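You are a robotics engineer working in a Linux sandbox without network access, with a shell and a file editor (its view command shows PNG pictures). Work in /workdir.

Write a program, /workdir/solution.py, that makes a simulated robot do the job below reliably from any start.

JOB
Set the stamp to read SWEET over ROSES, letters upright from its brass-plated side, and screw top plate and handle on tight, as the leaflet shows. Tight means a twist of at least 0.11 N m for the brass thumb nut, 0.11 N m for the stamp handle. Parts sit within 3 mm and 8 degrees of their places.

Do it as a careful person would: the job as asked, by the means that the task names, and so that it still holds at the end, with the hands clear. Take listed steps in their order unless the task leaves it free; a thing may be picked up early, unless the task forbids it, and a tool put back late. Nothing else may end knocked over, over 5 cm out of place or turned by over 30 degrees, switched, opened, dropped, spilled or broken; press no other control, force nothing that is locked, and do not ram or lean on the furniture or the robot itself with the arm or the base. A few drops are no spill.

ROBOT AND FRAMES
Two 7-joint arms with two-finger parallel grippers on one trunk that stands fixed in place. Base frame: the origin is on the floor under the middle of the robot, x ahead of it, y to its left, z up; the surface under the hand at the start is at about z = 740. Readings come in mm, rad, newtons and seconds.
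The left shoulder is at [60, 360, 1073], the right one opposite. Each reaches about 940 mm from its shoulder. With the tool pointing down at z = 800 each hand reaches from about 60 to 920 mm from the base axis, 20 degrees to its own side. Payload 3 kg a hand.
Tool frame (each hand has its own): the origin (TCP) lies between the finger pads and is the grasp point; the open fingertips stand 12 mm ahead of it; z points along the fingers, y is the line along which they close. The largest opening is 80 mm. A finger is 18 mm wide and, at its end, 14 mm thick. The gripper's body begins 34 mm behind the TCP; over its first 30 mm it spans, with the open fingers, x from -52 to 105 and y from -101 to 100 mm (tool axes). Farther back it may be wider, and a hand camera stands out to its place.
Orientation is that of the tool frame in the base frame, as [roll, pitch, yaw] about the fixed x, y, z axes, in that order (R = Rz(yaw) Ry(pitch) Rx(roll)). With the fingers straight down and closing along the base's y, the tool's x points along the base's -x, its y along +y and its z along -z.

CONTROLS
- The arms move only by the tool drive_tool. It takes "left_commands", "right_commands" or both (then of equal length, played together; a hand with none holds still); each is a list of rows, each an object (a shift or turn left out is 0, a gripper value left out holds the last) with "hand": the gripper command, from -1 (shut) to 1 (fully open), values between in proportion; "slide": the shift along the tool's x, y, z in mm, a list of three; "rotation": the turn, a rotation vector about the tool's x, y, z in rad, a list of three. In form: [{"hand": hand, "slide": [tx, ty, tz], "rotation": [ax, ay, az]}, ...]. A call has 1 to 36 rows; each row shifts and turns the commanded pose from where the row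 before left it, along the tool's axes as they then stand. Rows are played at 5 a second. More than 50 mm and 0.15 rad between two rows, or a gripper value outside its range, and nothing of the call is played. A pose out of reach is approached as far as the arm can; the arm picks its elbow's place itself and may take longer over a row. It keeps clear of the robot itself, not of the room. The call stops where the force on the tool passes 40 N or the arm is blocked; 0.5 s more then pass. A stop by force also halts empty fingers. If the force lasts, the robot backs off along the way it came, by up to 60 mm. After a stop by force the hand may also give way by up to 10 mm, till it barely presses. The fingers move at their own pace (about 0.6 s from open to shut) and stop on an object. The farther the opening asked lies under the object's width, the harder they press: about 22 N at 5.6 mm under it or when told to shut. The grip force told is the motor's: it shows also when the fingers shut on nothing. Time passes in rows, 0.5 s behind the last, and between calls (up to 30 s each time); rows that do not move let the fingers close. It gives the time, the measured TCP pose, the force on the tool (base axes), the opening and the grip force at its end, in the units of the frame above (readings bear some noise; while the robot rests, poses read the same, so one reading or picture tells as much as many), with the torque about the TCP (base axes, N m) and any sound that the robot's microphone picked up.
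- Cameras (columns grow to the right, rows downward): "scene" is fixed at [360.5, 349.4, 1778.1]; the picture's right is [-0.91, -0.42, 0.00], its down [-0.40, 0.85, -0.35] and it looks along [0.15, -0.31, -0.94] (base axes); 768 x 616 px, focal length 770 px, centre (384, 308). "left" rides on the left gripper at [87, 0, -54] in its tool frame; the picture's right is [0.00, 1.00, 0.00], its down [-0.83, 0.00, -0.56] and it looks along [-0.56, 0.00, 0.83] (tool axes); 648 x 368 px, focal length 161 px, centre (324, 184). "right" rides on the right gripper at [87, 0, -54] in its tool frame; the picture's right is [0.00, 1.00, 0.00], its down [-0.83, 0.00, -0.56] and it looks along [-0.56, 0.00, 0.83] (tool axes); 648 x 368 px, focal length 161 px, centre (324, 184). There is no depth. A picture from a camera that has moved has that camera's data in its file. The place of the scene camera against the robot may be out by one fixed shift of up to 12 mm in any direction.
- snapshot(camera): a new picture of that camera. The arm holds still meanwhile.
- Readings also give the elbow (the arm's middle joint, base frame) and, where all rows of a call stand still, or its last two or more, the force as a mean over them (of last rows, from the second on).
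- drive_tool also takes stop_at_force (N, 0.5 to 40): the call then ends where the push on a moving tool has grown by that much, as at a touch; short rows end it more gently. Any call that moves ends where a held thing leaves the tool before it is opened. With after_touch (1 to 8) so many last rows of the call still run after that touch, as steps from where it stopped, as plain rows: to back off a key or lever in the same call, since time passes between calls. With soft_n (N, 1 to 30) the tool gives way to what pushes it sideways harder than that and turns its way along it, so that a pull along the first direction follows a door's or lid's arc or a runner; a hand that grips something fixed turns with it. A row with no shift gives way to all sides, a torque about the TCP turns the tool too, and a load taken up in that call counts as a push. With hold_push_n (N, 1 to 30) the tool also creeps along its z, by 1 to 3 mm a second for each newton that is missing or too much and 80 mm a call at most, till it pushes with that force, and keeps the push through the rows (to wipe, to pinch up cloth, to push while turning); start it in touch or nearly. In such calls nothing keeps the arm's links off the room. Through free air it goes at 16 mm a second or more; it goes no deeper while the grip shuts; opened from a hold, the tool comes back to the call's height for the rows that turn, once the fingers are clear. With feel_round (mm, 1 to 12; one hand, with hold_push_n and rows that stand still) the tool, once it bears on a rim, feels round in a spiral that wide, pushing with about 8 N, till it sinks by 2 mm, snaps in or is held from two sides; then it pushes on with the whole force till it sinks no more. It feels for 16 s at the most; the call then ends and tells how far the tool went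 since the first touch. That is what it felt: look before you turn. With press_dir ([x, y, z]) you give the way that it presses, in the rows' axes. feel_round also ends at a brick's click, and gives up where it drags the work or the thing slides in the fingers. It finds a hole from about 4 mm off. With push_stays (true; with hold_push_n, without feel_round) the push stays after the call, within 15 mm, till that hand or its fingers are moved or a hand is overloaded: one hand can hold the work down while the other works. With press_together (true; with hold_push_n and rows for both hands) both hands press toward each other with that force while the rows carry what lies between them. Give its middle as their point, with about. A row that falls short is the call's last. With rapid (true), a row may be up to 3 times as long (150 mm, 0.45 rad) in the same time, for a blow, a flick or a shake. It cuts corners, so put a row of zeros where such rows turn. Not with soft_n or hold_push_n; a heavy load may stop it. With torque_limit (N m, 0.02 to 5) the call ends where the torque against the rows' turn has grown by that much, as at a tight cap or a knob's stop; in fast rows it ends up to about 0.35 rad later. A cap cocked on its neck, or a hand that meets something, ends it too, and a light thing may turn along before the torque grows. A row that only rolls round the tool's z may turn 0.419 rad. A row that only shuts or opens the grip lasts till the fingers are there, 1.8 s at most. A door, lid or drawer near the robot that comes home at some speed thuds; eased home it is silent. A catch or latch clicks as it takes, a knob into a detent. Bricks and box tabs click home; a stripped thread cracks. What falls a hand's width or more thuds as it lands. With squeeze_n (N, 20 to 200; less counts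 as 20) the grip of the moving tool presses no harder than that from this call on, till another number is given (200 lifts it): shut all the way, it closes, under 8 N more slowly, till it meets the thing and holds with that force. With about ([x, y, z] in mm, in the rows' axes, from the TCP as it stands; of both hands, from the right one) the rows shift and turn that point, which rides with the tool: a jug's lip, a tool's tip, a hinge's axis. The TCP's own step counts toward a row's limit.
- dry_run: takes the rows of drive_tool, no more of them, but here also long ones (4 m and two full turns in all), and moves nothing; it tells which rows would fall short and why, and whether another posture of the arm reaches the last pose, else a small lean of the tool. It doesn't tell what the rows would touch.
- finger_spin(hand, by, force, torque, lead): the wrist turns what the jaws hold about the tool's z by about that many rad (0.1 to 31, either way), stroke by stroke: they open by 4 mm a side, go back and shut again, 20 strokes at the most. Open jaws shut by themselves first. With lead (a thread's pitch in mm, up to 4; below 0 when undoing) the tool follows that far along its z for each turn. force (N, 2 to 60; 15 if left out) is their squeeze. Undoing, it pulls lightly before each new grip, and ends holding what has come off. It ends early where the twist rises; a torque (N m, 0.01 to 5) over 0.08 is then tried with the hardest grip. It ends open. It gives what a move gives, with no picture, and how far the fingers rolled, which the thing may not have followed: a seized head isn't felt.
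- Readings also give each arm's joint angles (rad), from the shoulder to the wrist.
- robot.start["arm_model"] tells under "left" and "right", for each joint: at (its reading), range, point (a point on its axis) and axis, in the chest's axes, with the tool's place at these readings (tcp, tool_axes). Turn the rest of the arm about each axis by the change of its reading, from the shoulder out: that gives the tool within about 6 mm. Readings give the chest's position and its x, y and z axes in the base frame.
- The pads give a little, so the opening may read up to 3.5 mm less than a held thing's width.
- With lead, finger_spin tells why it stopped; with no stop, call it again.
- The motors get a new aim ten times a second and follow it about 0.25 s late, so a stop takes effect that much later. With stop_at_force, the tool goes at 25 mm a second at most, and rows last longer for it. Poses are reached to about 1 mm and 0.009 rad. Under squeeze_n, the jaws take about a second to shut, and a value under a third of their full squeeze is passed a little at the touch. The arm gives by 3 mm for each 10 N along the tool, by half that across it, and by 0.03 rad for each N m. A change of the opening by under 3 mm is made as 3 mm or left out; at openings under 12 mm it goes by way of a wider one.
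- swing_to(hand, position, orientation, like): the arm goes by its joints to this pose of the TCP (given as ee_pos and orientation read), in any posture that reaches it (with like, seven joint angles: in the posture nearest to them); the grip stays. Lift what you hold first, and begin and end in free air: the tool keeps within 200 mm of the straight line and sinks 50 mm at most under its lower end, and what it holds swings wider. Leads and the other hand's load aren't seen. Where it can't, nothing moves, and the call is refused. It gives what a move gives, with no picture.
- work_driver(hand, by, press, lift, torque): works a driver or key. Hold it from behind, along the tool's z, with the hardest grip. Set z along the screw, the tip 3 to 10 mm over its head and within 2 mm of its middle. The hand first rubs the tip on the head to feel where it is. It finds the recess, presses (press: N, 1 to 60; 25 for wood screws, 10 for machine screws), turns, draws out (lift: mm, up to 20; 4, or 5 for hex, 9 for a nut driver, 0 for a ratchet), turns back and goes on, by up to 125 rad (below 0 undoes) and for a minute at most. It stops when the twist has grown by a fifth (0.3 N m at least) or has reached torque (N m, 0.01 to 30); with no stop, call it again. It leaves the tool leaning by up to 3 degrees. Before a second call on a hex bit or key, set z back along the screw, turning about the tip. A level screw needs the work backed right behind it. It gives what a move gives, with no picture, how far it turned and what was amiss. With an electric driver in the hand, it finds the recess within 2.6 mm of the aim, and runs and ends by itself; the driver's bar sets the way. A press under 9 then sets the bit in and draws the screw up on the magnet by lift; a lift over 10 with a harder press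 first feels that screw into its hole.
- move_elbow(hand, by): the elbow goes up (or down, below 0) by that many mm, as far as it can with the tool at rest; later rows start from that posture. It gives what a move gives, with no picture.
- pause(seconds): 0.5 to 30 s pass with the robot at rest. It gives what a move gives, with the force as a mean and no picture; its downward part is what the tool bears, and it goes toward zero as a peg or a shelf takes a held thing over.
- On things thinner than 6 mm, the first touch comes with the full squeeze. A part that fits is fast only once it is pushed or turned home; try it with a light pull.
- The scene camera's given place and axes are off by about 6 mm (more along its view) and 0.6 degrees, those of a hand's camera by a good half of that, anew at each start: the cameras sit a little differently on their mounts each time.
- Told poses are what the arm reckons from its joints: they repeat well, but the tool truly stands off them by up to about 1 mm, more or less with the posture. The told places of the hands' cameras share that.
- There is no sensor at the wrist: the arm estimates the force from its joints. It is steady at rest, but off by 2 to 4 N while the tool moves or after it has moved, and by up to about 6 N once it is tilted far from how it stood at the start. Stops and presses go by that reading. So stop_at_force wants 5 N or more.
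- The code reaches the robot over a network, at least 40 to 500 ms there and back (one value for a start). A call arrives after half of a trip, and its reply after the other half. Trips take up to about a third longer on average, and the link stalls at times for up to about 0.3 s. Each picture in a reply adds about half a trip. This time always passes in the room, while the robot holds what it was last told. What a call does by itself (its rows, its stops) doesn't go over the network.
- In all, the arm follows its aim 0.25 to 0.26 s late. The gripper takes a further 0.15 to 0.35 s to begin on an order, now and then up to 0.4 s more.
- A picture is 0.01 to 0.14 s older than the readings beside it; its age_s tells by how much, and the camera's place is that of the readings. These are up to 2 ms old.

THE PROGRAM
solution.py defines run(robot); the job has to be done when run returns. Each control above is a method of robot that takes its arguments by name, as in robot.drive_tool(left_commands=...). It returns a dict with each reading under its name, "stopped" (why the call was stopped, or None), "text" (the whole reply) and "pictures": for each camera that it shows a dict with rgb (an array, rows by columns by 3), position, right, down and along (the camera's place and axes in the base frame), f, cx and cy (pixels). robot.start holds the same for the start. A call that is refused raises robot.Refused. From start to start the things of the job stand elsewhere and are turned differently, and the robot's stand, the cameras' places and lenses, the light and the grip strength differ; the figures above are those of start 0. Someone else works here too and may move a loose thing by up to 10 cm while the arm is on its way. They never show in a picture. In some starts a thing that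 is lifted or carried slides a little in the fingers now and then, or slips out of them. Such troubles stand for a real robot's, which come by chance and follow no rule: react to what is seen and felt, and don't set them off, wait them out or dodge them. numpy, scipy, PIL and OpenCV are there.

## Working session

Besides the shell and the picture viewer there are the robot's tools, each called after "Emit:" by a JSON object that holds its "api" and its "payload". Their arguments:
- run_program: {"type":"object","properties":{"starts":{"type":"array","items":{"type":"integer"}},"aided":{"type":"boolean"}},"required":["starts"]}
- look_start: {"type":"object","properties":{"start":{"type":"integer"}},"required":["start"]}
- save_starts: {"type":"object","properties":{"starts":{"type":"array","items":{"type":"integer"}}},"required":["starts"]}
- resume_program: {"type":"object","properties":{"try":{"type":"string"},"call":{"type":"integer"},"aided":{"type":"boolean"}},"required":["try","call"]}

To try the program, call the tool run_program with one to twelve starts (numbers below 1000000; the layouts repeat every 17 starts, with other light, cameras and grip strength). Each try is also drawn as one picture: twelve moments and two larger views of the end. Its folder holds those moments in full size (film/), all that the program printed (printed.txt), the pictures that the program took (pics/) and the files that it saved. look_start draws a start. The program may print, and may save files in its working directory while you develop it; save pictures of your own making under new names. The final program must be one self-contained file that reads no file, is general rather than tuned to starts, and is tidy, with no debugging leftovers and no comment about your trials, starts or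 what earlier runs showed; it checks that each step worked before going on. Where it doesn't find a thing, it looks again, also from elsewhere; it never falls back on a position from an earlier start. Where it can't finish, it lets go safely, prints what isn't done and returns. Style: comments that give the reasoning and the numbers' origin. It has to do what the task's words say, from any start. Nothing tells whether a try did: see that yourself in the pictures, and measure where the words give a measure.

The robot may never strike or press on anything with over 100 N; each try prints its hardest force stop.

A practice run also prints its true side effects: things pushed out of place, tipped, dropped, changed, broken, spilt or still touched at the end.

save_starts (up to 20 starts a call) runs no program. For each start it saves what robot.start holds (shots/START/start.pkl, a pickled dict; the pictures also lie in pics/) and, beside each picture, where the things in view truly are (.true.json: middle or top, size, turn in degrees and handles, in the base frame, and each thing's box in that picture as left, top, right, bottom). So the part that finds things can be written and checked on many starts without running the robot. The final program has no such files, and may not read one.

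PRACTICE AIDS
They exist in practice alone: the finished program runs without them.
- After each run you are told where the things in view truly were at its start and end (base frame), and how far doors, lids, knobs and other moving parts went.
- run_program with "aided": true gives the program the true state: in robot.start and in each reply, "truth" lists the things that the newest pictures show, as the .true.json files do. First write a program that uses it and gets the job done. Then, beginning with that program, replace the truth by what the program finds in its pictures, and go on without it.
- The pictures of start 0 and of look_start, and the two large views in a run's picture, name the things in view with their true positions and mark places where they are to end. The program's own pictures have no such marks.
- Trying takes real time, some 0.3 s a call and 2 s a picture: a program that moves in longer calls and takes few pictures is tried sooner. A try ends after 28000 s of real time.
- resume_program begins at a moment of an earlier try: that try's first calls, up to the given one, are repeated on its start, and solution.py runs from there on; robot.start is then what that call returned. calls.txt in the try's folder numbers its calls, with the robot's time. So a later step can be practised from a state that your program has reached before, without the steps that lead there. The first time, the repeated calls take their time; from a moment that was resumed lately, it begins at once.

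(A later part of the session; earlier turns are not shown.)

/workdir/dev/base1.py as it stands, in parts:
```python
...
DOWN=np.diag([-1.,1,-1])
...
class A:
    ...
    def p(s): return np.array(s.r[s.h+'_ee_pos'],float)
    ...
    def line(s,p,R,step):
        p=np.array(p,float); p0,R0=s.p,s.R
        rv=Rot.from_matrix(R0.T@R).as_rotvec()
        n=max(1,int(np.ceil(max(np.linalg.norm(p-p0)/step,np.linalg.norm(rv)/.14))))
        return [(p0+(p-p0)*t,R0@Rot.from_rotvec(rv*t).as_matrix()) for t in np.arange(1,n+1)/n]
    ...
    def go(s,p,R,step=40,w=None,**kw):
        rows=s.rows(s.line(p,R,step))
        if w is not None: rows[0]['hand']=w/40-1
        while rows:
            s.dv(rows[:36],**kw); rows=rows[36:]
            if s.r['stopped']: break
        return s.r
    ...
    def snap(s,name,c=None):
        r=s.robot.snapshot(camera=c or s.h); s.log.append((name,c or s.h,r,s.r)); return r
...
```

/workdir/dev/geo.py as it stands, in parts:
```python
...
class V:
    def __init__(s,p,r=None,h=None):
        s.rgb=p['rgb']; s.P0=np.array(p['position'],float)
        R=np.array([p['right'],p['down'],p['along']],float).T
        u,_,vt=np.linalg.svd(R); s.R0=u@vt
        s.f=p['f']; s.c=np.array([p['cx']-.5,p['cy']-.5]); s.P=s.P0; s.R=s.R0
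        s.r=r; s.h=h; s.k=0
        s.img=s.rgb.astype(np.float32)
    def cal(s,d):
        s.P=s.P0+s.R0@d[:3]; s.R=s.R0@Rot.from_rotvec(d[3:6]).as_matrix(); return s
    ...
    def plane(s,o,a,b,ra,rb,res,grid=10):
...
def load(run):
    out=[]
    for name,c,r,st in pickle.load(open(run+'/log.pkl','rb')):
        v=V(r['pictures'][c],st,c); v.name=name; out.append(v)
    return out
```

```bash
cd /workdir; cut -c1-520 $(ls -d runs/* | tail -1)/printed.txt | sed -n 5,22p
```

```text
grip [469.7 -57.1 754.1]  F [0.6, -1.6, 2.0] T [0.04, 0.22, -0.04] w 17.1 22.1 t 36.9 None []
hover [ 0.6  0.  14. ] [-6.6   1.99  3.6 ] F [0.3, -1.6, 0.8] T [0.14, 0.23, -0.07] w 17.1 21.6 t 46.0 None []
down [-0.2  0.3  6.9] [-0.58  5.   -5.59] F [0.7, -2.7, 1.7] T [0.26, 0.17, 0.05] w 17.1 21.5 t 48.9 stopped in row 9 (right hand): the force on the tool changed by as much as was asked; the commanded pose now lies on the row's line, as far along as the tool got []
  truth [672.0, -27.0, 801.0] 146.0 0 [794.0, 808.0]
spin [-0.6 -0.5  6.7] [   13.92     8.07 -1588.59] F [3.0, -0.8, 1.9] T [0.01, 0.32, -0.06] w 28.0 0.1 t 108.9 None ['fingers rolled: 17.279', 'strokes: 7']
  truth [672.0, -27.0, 799.0] -123.0 0 [792.0, 806.0]
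spin [-0.9 -1.3  4.9] [   13.79    -6.12 -1591.6 ] F [-0.7, 0.7, 2.7] T [-0.1, 0.01, 0.08] w 27.7 0.0 t 178.2 None ['fingers rolled: 18.85', 'strokes: 7']
  truth [672.0, -27.0, 796.0] -112.0 0 [789.0, 803.0]
spin [-0.3 -0.4  5.4] [  3.62  -8.48 455.6 ] F [2.7, -1.9, 2.1] T [0.07, 0.43, 0.0] w 26.6 0.0 t 202.3 the twist at the wrist rose to the torque asked for ['fingers rolled: 2.059', 'strokes: 3']
  truth [672.0, -27.0, 796.0] 138.0 0 [789.0, 803.0]
  truth [698.0, -238.0, 762.0] 159.0 79 [741.0, 783.0]
grip [ 704.5 -235.2  769.7]  F [-0.7, -2.0, 0.9] T [0.13, 0.02, 0.01] w 27.4 21.7 t 214.6 None []
laid [400.4   0.4 760.5]  F [1.1, -1.3, 1.2] T [0.03, 0.22, 0.06] w 27.4 21.9 t 222.8 None []
grip [400.4   0.4 760.5]  F [1.3, -1.2, 1.5] T [0.01, 0.24, 0.06] w 43.4 0.0 t 223.9 None []
  truth [403.0, -8.0, 753.0] -135.0 79 [732.0, 774.0]
tilted [400.6  -0.1 757.3]  F [-0.5, -0.4, 1.6] T [-0.04, -0.02, 0.2] w 43.4 0.0 t 237.2 None []
grip [400.6  -0.1 756.9]  F [-0.7, -0.1, 1.8] T [-0.08, -0.05, 0.21] w 27.4 22.2 t 239.1 None []
stood [400.4  -0.5 770.6]  F [1.6, -3.1, 1.8] T [0.09, 0.21, 0.02] w 26.9 22.1 t 248.0 stopped in row 11 (right hand): the force on the tool changed by as much as was asked; the commanded pose now lies on the row's line, as far along as the tool got []
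```

```bash
cd /workdir; tail -8 runs/008_start0/calls.txt; cat > dev/e6.py <<'EOF'
def run(robot):
    a=A(robot,'right')
    def tr(name,near):
        t=[x for x in a.snap('t').get('truth',[]) if name in x['name']]
        x=min(t,key=lambda x:np.linalg.norm(np.array(x['centre'])-near)); print('  truth',name,x['centre'],x['yaw'],x['tilt'],x['foot_top_z']); return np.array(x['centre'])+[.3,.3,0]
    for name,P,w in (('nut',np.array([672.6,-26.9,804.]),30),('handle',np.array([672.3,39.6,824.]),44)):
        a.go(np.r_[a.p[:2],870],a.R); a.go(np.r_[P[:2],870],DOWN,w=w); a.go(P,DOWN,step=10); tr(name,P)
        for tq in (.16,.22,.3,.4,.6,1.):
            a.r=robot.finger_spin(hand='right',by=3,lead=0.8,torque=tq); print(tq,a.r['stopped'],a.r['fingers rolled'],a.r['strokes'],a.r['clock'],[k for k in a.r if 'sound' in k or 'heard' in k]); tr(name,P); tr('holder',P)
            a.go(P,DOWN)
EOF
cat dev/base1.py dev/e6.py > solution.py
cat > dev/m2.py <<'EOF'
import sys; sys.path.insert(0,'dev')
from geo import *
c=np.load('dev/cal0.npy')
vs=[v.cal(c) for v in load('runs/008_start0') if v.name!='t']
print([v.name for v in vs])
Z=np.array([0,0,1.])
ims=[]
st=[v for v in vs if v.name=='stand']
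for v in st[1:]:
    ims.append(v.plane([404.3,2.3,740],[0,-1,0],-Z,(-25,25),(-50,10),.125,5))
nu=[v for v in vs if v.name=='nut']
ims.append(nu[1].plane([470.3,-57.7,740],[0,-1,0],-Z,(-25,25),(-50,10),.125,5))
v=vs[-1]
ims.append(v.plane([672.3,39.5,789],[0,-1,0],-Z,(-25,25),(-50,10),.125,5))
ims.append(v.plane([672.3,-27,789],[0,-1,0],-Z,(-25,25),(-50,10),.125,5))
a=np.hstack(ims)
sel=[v for v in vs if v.name in('hheld','hover','nutheld')]+[v for v in load('runs/005_start0') if v.name in('hover','in')]
b=np.hstack([cv2.resize(v.rgb[::-1,::-1,::-1][30:230,244:404],None,fx=1.56,fy=1.56,interpolation=cv2.INTER_CUBIC) for v in sel])
b=cv2.resize(b,(a.shape[1],b.shape[0]*a.shape[1]//b.shape[1]))
cv2.imwrite('viz/a.png',np.vstack([a,b]))
EOF
python3 dev/m2.py
```

```text
97 274.0 s snapshot
98 335.5 s finger_spin
99 335.8 s snapshot
100 368.1 s finger_spin
101 368.4 s snapshot
102 369.8 s drive_tool
103 372.9 s drive_tool
104 373.1 s snapshot
['nut', 'nut', 'nutheld', 'hover', 'done', 'handle', 'hheld', 'handle', 'handle', 'handle', 'hheld', 'stand', 'stand', 'stand', 'hheld', 'hover', 'done']
```

View /workdir/viz/a.png

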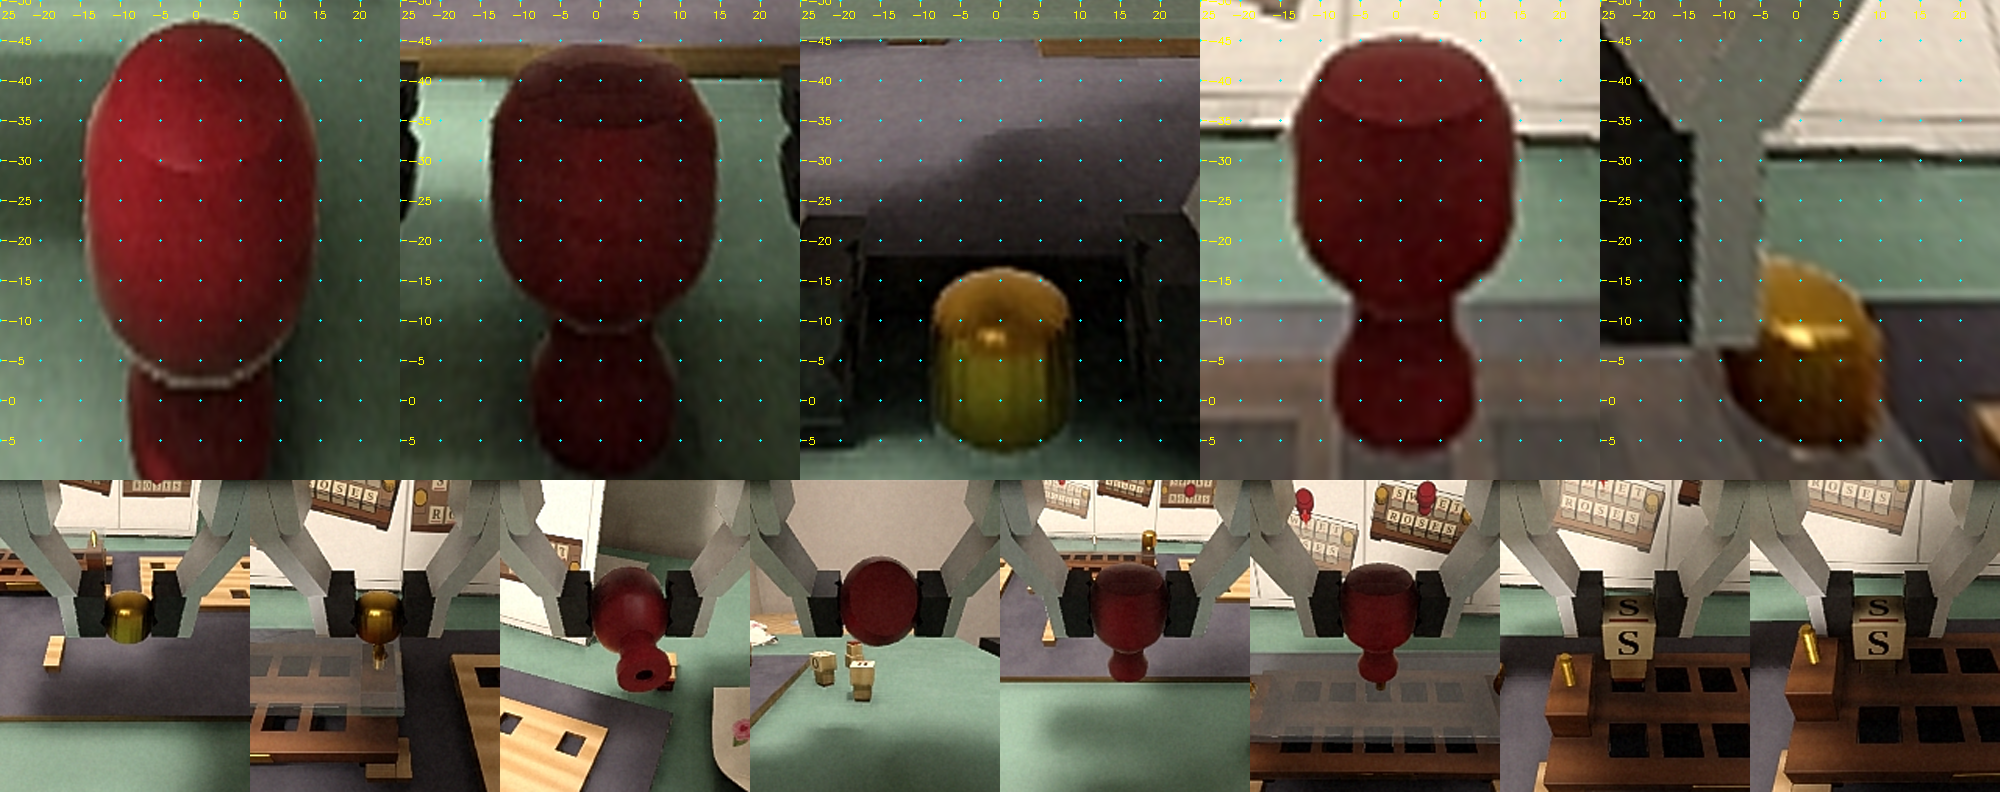

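Emit:
{"api": "resume_program", "payload": {"try": "008_start0", "call": 103, "aided": true}}

```text
start 0: the program ran to its end; ended at 622 s after 56 calls; force stops 0; side effects: none; picture: runs/009_start0/film.png
truly, at the start (base frame, mm): letter block middle [553.0, -195.0, 765.0], turned 14.0 degrees; letter block middle [730.0, 209.0, 765.0], turned 90.0 degrees; letter block middle [787.0, -242.0, 749.0], turned 18.0 degrees; letter block middle [664.0, 391.0, 756.0], turned -176.0 degrees; letter block middle [538.0, 191.0, 765.0], turned 25.0 degrees; letter block middle [412.0, -111.0, 756.0], turned -4.0 degrees; letter block middle [453.0, -154.0, 756.0], turned 135.0 degrees; letter block middle [576.0, 165.0, 765.0], turned 82.0 degrees; letter block middle [427.0, -227.0, 756.0], turned 120.0 degrees; letter block middle [543.0, 246.0, 765.0], turned -95.0 degrees; clear top plate middle [547.0, 40.0, 764.0], turned -90.0 degrees; brass thumb nut middle [470.0, -58.0, 747.0], turned 144.0 degrees; brass thumb nut middle [597.0, 329.0, 756.0], turned -45.0 degrees; stamp handle middle [698.0, -237.0, 762.0], turned 159.0 degrees; stamp holder middle [672.0, 40.0, 773.0], turned -90.0 degrees; stamp project board middle [617.0, 40.0, 748.0], turned -90.0 degrees
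truly, at the end (base frame, mm): letter block middle [553.0, -195.0, 765.0], turned 14.0 degrees; letter block middle [730.0, 209.0, 765.0], turned 90.0 degrees; letter block middle [787.0, -242.0, 749.0], turned 18.0 degrees; letter block middle [664.0, 391.0, 756.0], turned -176.0 degrees; letter block middle [538.0, 191.0, 765.0], turned 25.0 degrees; letter block middle [412.0, -111.0, 756.0], turned -4.0 degrees; letter block middle [453.0, -154.0, 756.0], turned 135.0 degrees; letter block middle [576.0, 165.0, 765.0], turned 82.0 degrees; letter block middle [427.0, -227.0, 756.0], turned 120.0 degrees; letter block middle [543.0, 246.0, 765.0], turned -95.0 degrees; clear top plate middle [672.0, 40.0, 790.0], turned -91.0 degrees; brass thumb nut middle [671.0, -26.0, 796.0], turned 132.0 degrees; brass thumb nut middle [597.0, 329.0, 756.0], turned -45.0 degrees; stamp handle middle [672.0, 40.0, 810.0], turned 166.0 degrees; stamp holder middle [672.0, 41.0, 773.0], turned -91.0 degrees; stamp project board middle [617.0, 40.0, 748.0], turned -90.0 degrees
  truth nut [673.0, -27.0, 796.0] 139.0 0 [789.0, 803.0]
0.16 the twist at the wrist rose to the torque asked for 2.147 4 411.9 []
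  truth nut [671.0, -27.0, 796.0] 135.0 0 [789.0, 803.0]
  truth holder [672.0, 40.0, 773.0] -91.0 0 [749.0, 796.0]
0.22 None 3.002 3 432.4 []
  truth nut [671.0, -26.0, 796.0] 135.0 0 [789.0, 803.0]
  truth holder [671.0, 41.0, 773.0] -90.0 0 [749.0, 796.0]
0.3 None 3.002 3 452.9 []
  truth nut [671.0, -27.0, 796.0] 134.0 0 [789.0, 803.0]
  truth holder [671.0, 40.0, 773.0] -90.0 0 [749.0, 796.0]
0.4 None 3.002 3 472.6 []
  truth nut [671.0, -27.0, 796.0] 133.0 0 [789.0, 803.0]
  truth holder [671.0, 40.0, 773.0] -91.0 0 [749.0, 796.0]
0.6 None 3.002 3 491.8 []
  truth nut [671.0, -27.0, 796.0] 133.0 0 [789.0, 803.0]
  truth holder [672.0, 40.0, 773.0] -90.0 0 [749.0, 796.0]
1.0 None 3.002 3 511.0 []
  truth nut [671.0, -27.0, 796.0] 132.0 0 [789.0, 803.0]
  truth holder [672.0, 40.0, 773.0] -91.0 0 [749.0, 796.0]
  truth handle [672.0, 40.0, 810.0] 168.0 0 [789.0, 831.0]
0.16 the twist at the wrist rose to the torque asked for 0.035 2 530.0 []
  truth handle [672.0, 40.0, 810.0] 167.0 0 [789.0, 831.0]
  truth holder [672.0, 41.0, 773.0] -89.0 0 [749.0, 796.0]
0.22 the twist at the wrist rose to the torque asked for 0.035 2 543.4 []
  truth handle [672.0, 40.0, 810.0] 167.0 0 [789.0, 831.0]
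  truth holder [671.0, 41.0, 773.0] -89.0 0 [749.0, 796.0]
0.3 the twist at the wrist rose to the torque asked for 0.524 2 558.6 []
  truth handle [672.0, 40.0, 810.0] 167.0 0 [789.0, 831.0]
  truth holder [671.0, 41.0, 773.0] -90.0 0 [749.0, 796.0]
0.4 None 3.002 2 579.6 []
  truth handle [672.0, 39.0, 810.0] 166.0 0 [789.0, 831.0]
  truth holder [671.0, 40.0, 773.0] -90.0 0 [749.0, 796.0]
0.6 None 3.002 2 600.6 []
  truth handle [672.0, 40.0, 810.0] 166.0 0 [789.0, 831.0]
  truth holder [671.0, 40.0, 773.0] -90.0 0 [749.0, 796.0]
1.0 None 3.002 2 619.5 []
  truth handle [672.0, 40.0, 810.0] 166.0 0 [789.0, 831.0]
  truth holder [672.0, 41.0, 773.0] -91.0 0 [749.0, 796.0]
```

```bash
cd /workdir; cut -c1-200 $(ls -d runs/* | tail -1)/printed.txt | head -22
```

```text
  truth nut [673.0, -27.0, 796.0] 139.0 0 [789.0, 803.0]
0.16 the twist at the wrist rose to the torque asked for 2.147 4 411.9 []
  truth nut [671.0, -27.0, 796.0] 135.0 0 [789.0, 803.0]
  truth holder [672.0, 40.0, 773.0] -91.0 0 [749.0, 796.0]
0.22 None 3.002 3 432.4 []
  truth nut [671.0, -26.0, 796.0] 135.0 0 [789.0, 803.0]
  truth holder [671.0, 41.0, 773.0] -90.0 0 [749.0, 796.0]
0.3 None 3.002 3 452.9 []
  truth nut [671.0, -27.0, 796.0] 134.0 0 [789.0, 803.0]
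  truth holder [671.0, 40.0, 773.0] -90.0 0 [749.0, 796.0]
0.4 None 3.002 3 472.6 []
  truth nut [671.0, -27.0, 796.0] 133.0 0 [789.0, 803.0]
  truth holder [671.0, 40.0, 773.0] -91.0 0 [749.0, 796.0]
0.6 None 3.002 3 491.8 []
  truth nut [671.0, -27.0, 796.0] 133.0 0 [789.0, 803.0]
  truth holder [672.0, 40.0, 773.0] -90.0 0 [749.0, 796.0]
1.0 None 3.002 3 511.0 []
  truth nut [671.0, -27.0, 796.0] 132.0 0 [789.0, 803.0]
  truth holder [672.0, 40.0, 773.0] -91.0 0 [749.0, 796.0]
  truth handle [672.0, 40.0, 810.0] 168.0 0 [789.0, 831.0]
0.16 the twist at the wrist rose to the torque asked for 0.035 2 530.0 []
  truth handle [672.0, 40.0, 810.0] 167.0 0 [789.0, 831.0]
```

```bash
cd /workdir; mkdir -p src; cat > src/a_head.py <<'EOF'
"""Set the title stamp to SWEET over ROSES and screw its plate and handle on.

Plan
  1. Find the project board and calibrate both hand cameras on its racks.
  2. Survey the table for the loose parts.
  3. Follow the leaflet: far row, near row, top plate, thumb nuts, handle.

Each part is looked at again right before it is gripped, measured in the fingers and
checked in its place. A part that lies on its side is first stood up, and one that
cannot go to its place in one grip is first set down nearer. After any mishap the part
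is searched for anew and the step is repeated.

Units are mm, rad, N and N m. A pose is a 4 x 4 matrix.
"""
from dataclasses import dataclass
from itertools import product

import cv2
import numpy as np
from scipy import ndimage
from scipy.spatial.transform import Rotation

# --------------------------------------------------------------------------------------
# Dimensions, measured in calibrated hand-camera pictures. The kit's frame lies on the
# table under the holder's middle; x points away from the brass plate, y to the left.
# --------------------------------------------------------------------------------------
TABLE_Z = 740.0                     # from the task; refined by the calibration
BOARD_TOP, RACK_TOP, REST_TOP = 9.0, 16.0, 17.0
DECK_TOP = 27.0                     # the holder's face with the pockets
POST_TOP = 43.0                     # its two posts, level with the seated letters
STUD_TOP, STUD_Y, STUD_RADIUS = 56.0, 67.0, 2.5
POCKET, POCKET_PITCH, ROW_X = 16.0, 22.0, 17.0
RACK_HOLE = 16.5
RACK_HOLES = [(x, side * 187.0 + y) for side in (1, -1)
              for x, y in ((20, -52), (20, 0), (20, 52), (-40, -26), (-40, 26))]
REST_X = -125.0                     # middle of the two rests that carry the plate

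HEAD, STEM, RUBBER = 19.0, 15.0, 13.0           # widths of a letter block's three steps
BLOCK_HEIGHT, HEAD_FOOT, STEM_FOOT = 32.0, 16.0, 3.0
PLATE_WIDTH, PLATE_LENGTH, PLATE_THICK, PLATE_STUD = 58.0, 152.0, 6.0, 8.0

WORDS = ("SWEET", "ROSES")          # far row, near row

EOF
cat > src/b_geom.py <<'EOF'

class Mishap(Exception):
    """A step went wrong in a way that a fresh attempt may mend."""


# --------------------------------------------------------------------------------------
# Geometry
# --------------------------------------------------------------------------------------
def rot(axis, angle):
    return Rotation.from_euler(axis, angle).as_matrix()


def make_pose(origin=(0, 0, 0), axes=np.eye(3)):
    pose = np.eye(4)
    pose[:3, :3], pose[:3, 3] = axes, origin
    return pose


def flat_pose(x, y, z, yaw):
    return make_pose((x, y, z), rot("z", yaw))


def small_pose(six):
    """The pose of a shift (first three numbers) and a rotation vector (last three)."""
    return make_pose(six[:3], Rotation.from_rotvec(six[3:]).as_matrix())


def carry(pose, points):
    return np.asarray(points, float) @ pose[:3, :3].T + pose[:3, 3]


def yaw_of(pose):
    return float(np.arctan2(pose[1, 0], pose[0, 0]))


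def wrap(angle):
    return (angle + np.pi) % (2 * np.pi) - np.pi


def unit(v):
    return v / np.maximum(np.linalg.norm(v, axis=-1, keepdims=True), 1e-9)


inv = np.linalg.inv
UP = np.array([0.0, 0.0, 1.0])


@dataclass
class Box:
    """A cuboid, by its least and greatest corner in the frame of a pose."""
    low: tuple
    high: tuple
    pose: np.ndarray = None

    def __post_init__(self):
        self.low, self.high = np.array(self.low, float), np.array(self.high, float)
        self.pose = np.eye(4) if self.pose is None else self.pose

    def moved(self, pose):
        return Box(self.low, self.high, pose @ self.pose)

    def corners(self):
        return carry(self.pose, list(product(*zip(self.low, self.high))))

    def distance(self, points):
        """Distance of each point from the surface, below zero inside."""
        local = carry(inv(self.pose), points)
        out = np.maximum(self.low - local, local - self.high)
        return np.linalg.norm(np.maximum(out, 0), axis=-1) + np.minimum(out.max(-1), 0)

    def hides(self, eye, points, grow=0.0):
        """Whether the line of sight from the eye to each point passes through it."""
        back = inv(self.pose)
        start = carry(back, eye)
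        way = carry(back, points) - start
        way[np.abs(way) < 1e-9] = 1e-9
        a, b = (self.low - grow - start) / way, (self.high + grow - start) / way
        enter, leave = np.minimum(a, b).max(-1), np.maximum(a, b).min(-1)
        return (enter < leave) & (enter < 1) & (leave > 0)

    def surface(self, spacing):
        """Points all over its faces."""
        ticks = [np.linspace(a, b, int(np.ceil((b - a) / spacing)) + 1)
                 for a, b in zip(self.low, self.high)]
        grid = np.stack(np.meshgrid(*ticks), -1).reshape(-1, 3)
        return carry(self.pose, grid[((grid == self.low) | (grid == self.high)).any(1)])


def slab(x, y, size_x, size_y, bottom, top):
    return Box((x - size_x / 2, y - size_y / 2, bottom), (x + size_x / 2, y + size_y / 2, top))


BOARD = slab(-55, 0, 260, 600, 0, BOARD_TOP)
RACKS = [slab(-10, side * 187, 100, 144, 0, RACK_TOP) for side in (1, -1)]
RESTS = [slab(REST_X, side * 33, 36, 10, 0, REST_TOP) for side in (1, -1)]
CRADLE = slab(0, 0, 86, 166, 0, RACK_TOP)       # the corner stops round the holder
DECK = slab(0, 0, 72, 152, BOARD_TOP, DECK_TOP)
POSTS = [slab(0, side * STUD_Y, 32, 16, DECK_TOP, POST_TOP) for side in (1, -1)]
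STUDS = [slab(0, side * STUD_Y, 5, 5, POST_TOP, STUD_TOP) for side in (1, -1)]
POCKETS = [(x, (2 - k) * POCKET_PITCH) for x in (ROW_X, -ROW_X) for k in range(5)]
BLOCK = [slab(0, 0, HEAD, HEAD, HEAD_FOOT, BLOCK_HEIGHT),
         slab(0, 0, STEM, STEM, STEM_FOOT, HEAD_FOOT),
         slab(0, 0, RUBBER, RUBBER, 0, STEM_FOOT)]


def hand_boxes(opening):
    """The gripper in its tool frame: the task's figures, refined from pictures of it."""
    boxes = [Box((-21, -102, -70), (21, 102, -34)),             # body
             Box((-32, -102, -125), (32, 102, -70)),
             Box((-52, -18, -90), (-28, 18, -40)),              # the box on its back
             Box((-18, -15, -24), (18, 15, 0), make_pose((83, 0, -52), rot("y", -0.6))),
             Box((20, -8, -104), (90, 8, -72)),                 # camera, above, and its stalk
             Box((-60, -60, -280), (60, 60, -125))]             # wrist
    for side in (1, -1):
        for inner, outer, half, low, high in ((0, 14, 9, -8, 12), (3, 21, 10, -21, -8),
                                              (6, 28, 11, -34, -21)):
            a, b = sorted((side * (opening / 2 + inner), side * (opening / 2 + outer)))
            boxes.append(Box((-half, a, low), (half, b, high)))
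    return boxes


DOWN = np.diag([-1.0, 1.0, -1.0])


def tool_pose(position, yaw=0.0, lean=0.0):
    """Fingers down, closing along a level line. At yaw 0 the camera is on the robot's
    side. A lean above 0 turns the tool about the closing line and lifts the camera."""
    return make_pose(position, rot("z", yaw) @ DOWN @ rot("y", lean))


def tool_angles(tool):
    """Yaw and lean of a tool pose."""
    yaw = np.arctan2(-tool[0, 1], tool[1, 1])
    along = DOWN @ rot("z", -yaw) @ tool[:3, 2]
    return float(yaw), float(np.arctan2(along[0], along[2]))


def shifted(pose, shift):
    return make_pose(pose[:3, 3] + shift, pose[:3, :3])


def at_height(pose, z):
    return shifted(pose, UP * (z - pose[2, 3]))

EOF
cat > src/c_view.py <<'EOF'

# --------------------------------------------------------------------------------------
# Pictures and model fitting
# --------------------------------------------------------------------------------------
class View:
    """A hand camera's picture, with the tool's pose and opening when it was taken."""

    def __init__(self, picture, tool, opening, mount):
        self.rgb = picture["rgb"]
        u, _, vt = np.linalg.svd(np.array([picture[k] for k in ("right", "down", "along")]).T)
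        self.told = make_pose(picture["position"], u @ vt)
        self.focal = picture["f"]
        self.centre = np.array([picture["cx"], picture["cy"]]) - 0.5    # of pixel indices
        self.tool, self.opening = tool, opening
        self.set_mount(mount)
        self.free = self.outside([box.moved(tool) for box in hand_boxes(opening)], 3)

    def set_mount(self, mount):
        """Correct the told camera pose by how the camera really sits on its mount."""
        self.camera = self.told @ small_pose(mount)
        self.eye = self.camera[:3, 3]

    def depth(self, points):
        return (np.asarray(points) - self.eye) @ self.camera[:3, 2]

    def project(self, points):
        local = (np.asarray(points) - self.eye) @ self.camera[:3, :3]
        return local[..., :2] / np.maximum(local[..., 2:], 1e-3) * self.focal + self.centre

    def on_level(self, pixels, z):
        """Where the pixels' lines of sight meet the level plane at height z."""
        flat = (np.asarray(pixels, float) - self.centre) / self.focal
        way = np.concatenate([flat, np.ones_like(flat[..., :1])], -1) @ self.camera[:3, :3].T
        return self.eye + way * (z - self.eye[2]) / way[..., 2:]

    def outside(self, boxes, margin):
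        """A mask of the pixels that lie at least margin pixels off all these boxes."""
        covered = np.zeros(self.rgb.shape[:2], np.uint8)
        for box in boxes:
            points = box.corners()
            if self.depth(points).min() < 15:           # cut off what is behind the lens
                points = box.surface(12)
                points = points[self.depth(points) >= 15]
            if len(points):
                hull = cv2.convexHull(np.round(self.project(points)).astype(np.int32))
                cv2.fillConvexPoly(covered, hull, 1)
        return 1 - cv2.dilate(covered, np.ones((2 * margin + 1,) * 2, np.uint8))

    def sees(self, points, mask=None):
        """Whether each point falls in the picture and clear of the hand itself."""
        pixels = self.project(points)
        inside = ((pixels > 2) & (pixels < np.array(self.rgb.shape[1::-1]) - 3)).all(-1)
        mask = self.free if mask is None else mask
        return inside & (sample(mask, pixels, cv2.INTER_NEAREST) > 0)


def sample(image, pixels, method=cv2.INTER_LINEAR):
    """The image's values at an array of pixel places of any shape."""
    flat = np.clip(pixels.reshape(-1, 2), -9999, 9999).astype(np.float32)
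    count, width = len(flat), 1024                      # remap wants a bounded 2-D map
    grid = np.zeros(((count // width + 1) * width, 2), np.float32)
    grid[:count] = flat
    values = cv2.remap(image, grid.reshape(-1, width, 2), None, method,
                       borderMode=cv2.BORDER_REPLICATE)
    return values.reshape((-1,) + image.shape[2:])[:count].reshape(pixels.shape[:-1] + image.shape[2:])


def level_grid(centre, half_x, half_y, step):
    """Points on the level plane through centre; rows run along x, columns along y."""
    xs, ys = (np.arange(-int(half / step), int(half / step) + 1) * step for half in (half_x, half_y))
    return np.stack(np.meshgrid(xs, ys, [0.0], indexing="ij"), -1)[:, :, 0] + centre


def rim(x, y, z, size_x, size_y, bright_inside, spacing=3.0):
    """Edge samples round a level rectangle, as rows of point, tangent, way to the dark."""
    rows = []
    for axis, side in product((0, 1), (1, -1)):
        out, along = np.eye(3)[axis] * side, np.eye(3)[1 - axis]
        reach, length = (size_x, size_y)[axis] / 2, (size_y, size_x)[axis] - 3.0
        for t in np.linspace(-length / 2, length / 2, int(length / spacing) + 1):
            rows.append([(x, y, z) + out * reach + along * t, along, out if bright_inside else -out])
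    return np.array(rows)


def edge_frames(view, pose, edges):
    """Pixels of posed edge samples, and unit normals in the picture toward the dark side."""
    points = carry(pose, edges[:, 0])
    pixels = view.project(points)
    along, dark = (view.project(points + 0.1 * edges[:, k] @ pose[:3, :3].T) - pixels for k in (1, 2))
    normal = unit(along)[:, ::-1] * (1, -1)
    return pixels, normal * np.where((normal * dark).sum(1) < 0, -1, 1)[:, None]


def edge_slopes(image, pixels, normals, reach):
    """How steeply the image falls along each normal, in quarter pixels out to +-reach."""
    steps = np.arange(-reach - 1, reach + 1.1, 0.25)
    lines = pixels[:, None] + normals[:, None] * steps[:, None]
    beside = normals[:, None, ::-1] * (0.7, -0.7)
    profile = sum(sample(image, lines + k * beside) for k in (-1, 0, 1)) / 3
    slope = -4 * ndimage.gaussian_filter1d(profile, 2.0, axis=1, order=1)
    return steps[4:-4], slope[:, 4:-4]


def find_edges(image, pixels, normals, reach, least):
    """The steepest fall near each pixel: its place, and whether there is a clear one."""
    steps, slope = edge_slopes(image, pixels, normals, reach)
    if slope.ndim == 3:                                 # colours: a change either way counts
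        slope = np.linalg.norm(slope, axis=2)
    best = (slope * (1 - 0.3 * (steps / reach) ** 2)).argmax(1)
    inner, rows = np.clip(best, 1, len(steps) - 2), np.arange(len(pixels))
    before, peak, after = (slope[rows, inner + k] for k in (-1, 0, 1))
    between = np.clip(0.5 * (before - after) / np.minimum(before - 2 * peak + after, -1e-6), -2, 2)
    return pixels + normals * (steps[inner] + between / 4)[:, None], (best == inner) & (peak > least)


def fit_edges(place, spread, sights, reaches=(4, 2.5, 1.5)):
    """Fit parameters so that a model's edges fall on those in the pictures.

    place(x) gives the model's pose for the parameters x, which start at zero and have
    the prior deviations spread. sights(pose) lists, for each picture, the view, the
    image to search, the least slope that counts and the edge samples that it shows.
    Returns the parameters and the share of the samples that agree with them.
    """
    spread = np.array(spread, float)
    x, share = np.zeros(len(spread)), 0.0
    for reach in reaches:
        found, total = [], 0
        for view, image, least, edges in sights(place(x)):
            if len(edges):
                pixels, normals = edge_frames(view, place(x), edges)
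                spots, clear = find_edges(image, pixels, normals, reach, least)
                found.append((view, edges[clear, 0], spots[clear], normals[clear]))
                total += len(edges)
        if sum(len(points) for _, points, _, _ in found) < 8:
            return x, 0.0

        def misfit(x):
            pose = place(x)
            return np.concatenate([((view.project(carry(pose, points)) - spots) * normals).sum(1)
                                   for view, points, spots, normals in found])

        for _ in range(4):
            error = misfit(x)
            slopes = np.array([(misfit(x + step) - error) / step.sum()
                               for step in np.diag(spread * 1e-3)]).T
            # Cauchy weights. Neighbouring samples err together, so each counts as one of 1 px.
            weighted = slopes.T / (1 + (error / (0.25 * reach)) ** 2)
            x = x - np.linalg.solve(weighted @ slopes + np.diag(spread ** -2.0),
                                    weighted @ error + x / spread ** 2)
        share = float((np.abs(misfit(x)) < 0.8).sum() / total)
    return x, share


RACK_EDGES = np.vstack([rim(-10, side * 187, RACK_TOP, 100, 144, True, 5) for side in (1, -1)]
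                       + [rim(x, y, RACK_TOP, RACK_HOLE, RACK_HOLE, False) for x, y in RACK_HOLES])


def red_of(view):
    return view.rgb[..., 0].astype(np.float32)


def rack_sights(views, kit):
    """The racks' edges, pale on the dark board, where the pictures show them large enough."""
    points = carry(kit, RACK_EDGES[:, 0])
    for view in views:
        shown = view.sees(points) & (np.linalg.norm(points - view.eye, axis=1) < 420)
        yield view, red_of(view), 5.0, RACK_EDGES[shown]


def find_kit(views):
    """The kit's frame, by its two pale racks on the dark board; None if it isn't seen."""
    step = 5.0
    grid = level_grid((620, 0, TABLE_Z + RACK_TOP), 620, 760, step)
    total, weights = np.zeros((2,) + grid.shape[:2], np.float32)
    for view in views:
        colour = sample(view.rgb, view.project(grid)).astype(np.float32)
        weight = view.sees(grid) / np.linalg.norm(grid - view.eye, axis=-1) ** 4
        total += weight * np.clip(colour[..., 0] - colour[..., 2], 0, 110)
        weights += weight
    warmth = total / np.maximum(weights, 1e-20)
    patch, matches = level_grid((0, 0, 5), 350, 350, step), []
    for yaw in np.radians(np.arange(-180, 180, 3)):
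        local = patch @ rot("z", yaw)
        board = BOARD.distance(local) < 0
        racks = np.any([rack.distance(local) < 0 for rack in RACKS], 0)
        pattern = np.where(board, racks + 0.5 * (DECK.distance(local + 10 * UP) < 0), 0)
        pattern = np.where(board, pattern - pattern[board].mean(), 0).astype(np.float32)
        sums = [cv2.filter2D(image, -1, kernel.astype(np.float32), borderType=cv2.BORDER_CONSTANT)
                for image, kernel in ((warmth, pattern), (warmth, board), (warmth ** 2, board))]
        variance = np.maximum(sums[2] - sums[1] ** 2 / board.sum(), 25.0 * board.sum())
        score = sums[0] / np.sqrt(variance * (pattern ** 2).sum())
        x, y, _ = grid[np.unravel_index(score.argmax(), score.shape)]
        matches.append((score.max(), yaw, flat_pose(x, y, TABLE_Z, yaw)))
    # The outline is nearly the same after half a turn; the racks' holes decide.
    _, best_yaw, _ = max(matches, key=lambda m: m[0])
    fits = []
    for turn in (0, np.pi):
        guess = max((m for m in matches if abs(wrap(m[1] - best_yaw - turn)) < 0.2), key=lambda m: m[0])[2]
        x, share = fit_edges(lambda x: guess @ flat_pose(*x), (15, 15, 4, 0.05),
                             lambda kit: rack_sights(views, kit), (6, 5, 4, 3, 2))
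        fits.append((share, guess @ flat_pose(*x)))
    share, kit = max(fits, key=lambda fit: fit[0])
    return kit if share > 0.3 else None


def calibrate(views, kit):
    """Fit one camera's mount and the kit's frame to views of the racks from many sides."""
    def place(x):
        for view in views:
            view.set_mount(x[4:])
        return kit @ flat_pose(*x[:4])

    # The mount's deviations are the task's: about 3 mm and 0.3 degrees.
    x, share = fit_edges(place, (8, 8, 3, 0.03, 4, 4, 4, 0.007, 0.007, 0.007),
                         lambda pose: rack_sights(views, pose), (8, 6, 4, 3, 2, 1.5))
    return x[4:], place(x), share

EOF
cat > src/e_arm.py <<'EOF'

# --------------------------------------------------------------------------------------
# The arms
# --------------------------------------------------------------------------------------
class Arm:
    """One arm with its gripper and camera. Both arms share the latest readings."""

    def __init__(self, robot, name, readings):
        self.robot, self.name, self.readings = robot, name, readings
        self.side = 1 if name == "left" else -1
        self.mount = np.zeros(6)        # how its camera sits off the told place
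        self.table = TABLE_Z            # the table's height as this arm reckons it
        model = robot.start["arm_model"][name]
        joints = np.array(model["point"])
        self.shoulder = joints[0] + robot.start["chest position"]
        self.upper = np.linalg.norm(joints[3] - joints[0])
        self.fore = np.linalg.norm(joints[4] - joints[3])
        self.fore_bend = np.arccos(abs(unit(joints[4] - joints[3]) @ model["axis"][4]))
        to_tool = (model["tcp"] - joints[5]) @ np.array(model["tool_axes"]).T
        self.hand_length, self.hand_offset = abs(to_tool[2]), np.hypot(*to_tool[:2])
        self.roll_range = model["range"][6]

    @property
    def tool(self):
        return make_pose(self.readings[self.name + "_ee_pos"],
                         rot("xyz", self.readings[self.name + "_orientation"]))

    @property
    def opening(self):
        return self.readings[self.name + "_width"]

    def heading(self, position):
        return np.arctan2(*(position - self.shoulder)[1::-1])

    def unwound(self, tool):
        """The tool's yaw, counted so that the wrist need not pass its end stops."""
        middle = self.heading(tool[:3, 3]) + self.side * np.mean(self.roll_range)
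        return middle + wrap(tool_angles(tool)[0] - middle)

    def strain(self, tool):
        """How awkward a pose is for the arm with its elbow up; infinite if out of reach."""
        position, along = tool[:3, 3], tool[:3, 2]
        forearm = np.append((position - self.shoulder)[:2], 0.0)
        for _ in range(4):      # the wrist sits off the tool's axis, toward the forearm
            offset = unit(forearm - (forearm @ along) * along)
            to_wrist = position - self.hand_length * along - self.hand_offset * offset - self.shoulder
            span = np.linalg.norm(to_wrist)
            at_wrist = np.arccos(np.clip((span ** 2 + self.fore ** 2 - self.upper ** 2)
                                         / (2 * span * self.fore), -1, 1))
            pitch = np.arcsin(to_wrist[2] / span) - at_wrist - self.fore_bend
            level = unit(to_wrist * (1, 1, 0))
            forearm = level * np.cos(pitch) + UP * np.sin(pitch)
        bend = np.arccos(np.clip(forearm @ along, -1, 1))
        twist = np.arccos(np.clip(unit(np.cross(forearm, along)) @ np.cross(UP, level), -1, 1))
        roll = self.side * np.arctan2(-offset @ tool[:3, 1], -offset @ tool[:3, 0])
        roll = abs(wrap(roll - np.mean(self.roll_range))) - np.ptp(self.roll_range) / 2
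        slack = self.upper + self.fore - span
        # Keep off the stretched elbow, the straight wrist and the end stops.
        if slack < 8 or span < 250 or bend < 0.2 or twist > 2.0 or roll > -0.15:
            return np.inf
        return 10 / slack + 0.1 / bend + 0.3 * twist ** 2 - 0.1 / roll

    def between(self, start, goal, step, turn=0.14):
        """Poses along the straight line to goal, the wrist turning the way that it can."""
        a, b = (np.r_[pose[:3, 3], self.unwound(pose), tool_angles(pose)[1]] for pose in (start, goal))
        count = int(max(np.linalg.norm((b - a)[:3]) / step, np.linalg.norm((b - a)[3:]) / turn)) + 1
        return [tool_pose(c[:3], *c[3:]) for c in np.linspace(a, b, count + 1)[1:-1]] + [goal]

    def note(self, reply):
        self.readings.update(reply)
        return reply["stopped"]

    def play(self, poses, opening=None, **options):
        """Drive through the poses; returns why the arm stopped short, or None."""
        while poses:
            rows, last = [], self.tool
            for pose in poses[:36]:
                step, last = inv(last) @ pose, pose
                rows.append({"slide": step[:3, 3].tolist(),
                             "rotation": Rotation.from_matrix(step[:3, :3]).as_rotvec().tolist()})
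            if opening is not None:
                rows[0]["hand"] = opening / 40 - 1
            stopped = self.note(self.robot.drive_tool(**{self.name + "_commands": rows}, **options))
            if stopped:
                return stopped
            poses = poses[36:]
            if poses:           # go on from where the arm really got
                poses = self.between(self.tool, poses[0], 45) + poses[1:]
        return None

    def move(self, *goals, step=40.0, opening=None):
        """Move through free air along straight lines."""
        for attempt in range(2):
            poses, last = [], self.tool
            for goal in goals:
                poses, last = poses + self.between(last, goal, step), goal
            stopped = self.play(poses, opening)
            if stopped:
                raise Mishap(f"the {self.name} arm was stopped: {stopped}")
            miss = inv(goals[-1]) @ self.tool
            if np.linalg.norm(miss[:3, 3]) < 4 and Rotation.from_matrix(miss[:3, :3]).magnitude() < 0.04:
                return
            goals = goals[-1:]
        raise Mishap(f"the {self.name} arm fell short")

    def feel(self, goal, step=1.5, force=6.0):
        """Creep toward goal; returns whether something was touched on the way."""
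        return self.play(self.between(self.tool, goal, step), stop_at_force=force) is not None

    def settle(self, goal, tolerance=0.3, tries=3):
        """The joints stick by about half a millimetre: nudge until the error is small."""
        for _ in range(tries):
            if np.linalg.norm((self.tool - goal)[:2, 3]) < tolerance:
                break
            self.play([goal])

    def set_opening(self, opening):
        return self.play([self.tool], opening)

    def look(self):
        picture = self.robot.snapshot(camera=self.name)["pictures"][self.name]
        return View(picture, self.tool, self.opening, self.mount)

EOF
cat > dev/t1.py <<'EOF'
import sys,pickle,time
exec(''.join(open('src/'+f).read() for f in ('a_head.py','b_geom.py','c_view.py','e_arm.py')))
np.set_printoptions(suppress=True,precision=2,linewidth=150)
class Rb: pass
for s in range(17):
    d=pickle.load(open(f'shots/{s}/start.pkl','rb')); r=Rb(); r.start=d
    arms=[Arm(r,n,dict(d)) for n in('left','right')]
    views=[View(d['pictures'][a.name],a.tool,80,a.mount) for a in arms]
    t=time.time(); k=find_kit(views)
    print(s,None if k is None else (k[:3,3],round(yaw_of(k),3)),round(time.time()-t,2),[round(a.strain(a.tool),2) for a in arms])
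a=arms[0]; print(a.shoulder,a.upper,a.fore,a.fore_bend,a.hand_length,a.hand_offset)
v=views[0]; im=v.rgb[...,::-1].copy(); im[v.free==0,2]=255
cv2.imwrite('viz/a.png',im)
EOF
python3 dev/t1.py
```

```text
0 (array([670.22,  39.39, 743.52]), 0.003) 2.08 [np.float64(0.17), np.float64(0.22)]
1 (array([672.98,  92.92, 740.33]), -0.001) 2.13 [np.float64(0.18), np.float64(0.2)]
2 (array([726.94, -56.49, 738.85]), 0.009) 2.13 [np.float64(0.19), np.float64(0.19)]
3 (array([671.2,  41.2, 740.3]), -0.005) 2.12 [np.float64(0.19), np.float64(0.21)]
4 (array([669.91, -57.65, 742.67]), -0.018) 2.12 [np.float64(0.2), np.float64(0.2)]
5 (array([668.56,  -8.54, 742.52]), 0.01) 2.11 [np.float64(0.21), np.float64(0.19)]
6 None 2.18 [np.float64(0.18), np.float64(0.21)]
7 (array([723.34, -10.73, 735.64]), -0.011) 2.16 [np.float64(0.2), np.float64(0.21)]
8 None 2.2 [np.float64(0.2), np.float64(0.19)]
9 (array([720.78,  -7.42, 739.85]), -0.001) 2.29 [np.float64(0.19), np.float64(0.2)]
10 (array([671.26, -55.17, 745.58]), 0.003) 2.18 [np.float64(0.18), np.float64(0.2)]
11 (array([719.78, -12.91, 743.59]), -0.005) 2.2 [np.float64(0.19), np.float64(0.19)]
12 (array([673.49,  87.54, 739.74]), -0.0) 2.19 [np.float64(0.18), np.float64(0.21)]
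13 None 2.07 [np.float64(0.18), np.float64(0.19)]
14 (array([669.6 ,  -7.31, 748.15]), 0.003) 2.1 [np.float64(0.18), np.float64(0.2)]
15 (array([771.84,  42.3 , 739.15]), -0.02) 2.15 [np.float64(0.2), np.float64(0.2)]
16 (array([724.11,  93.02, 742.25]), 0.005) 2.17 [np.float64(0.19), np.float64(0.2)]
[  60.   360.  1072.9] 326.5764841503442 392.7480872009436 0.21157979944449873 207.01509 87.93819159917547
```

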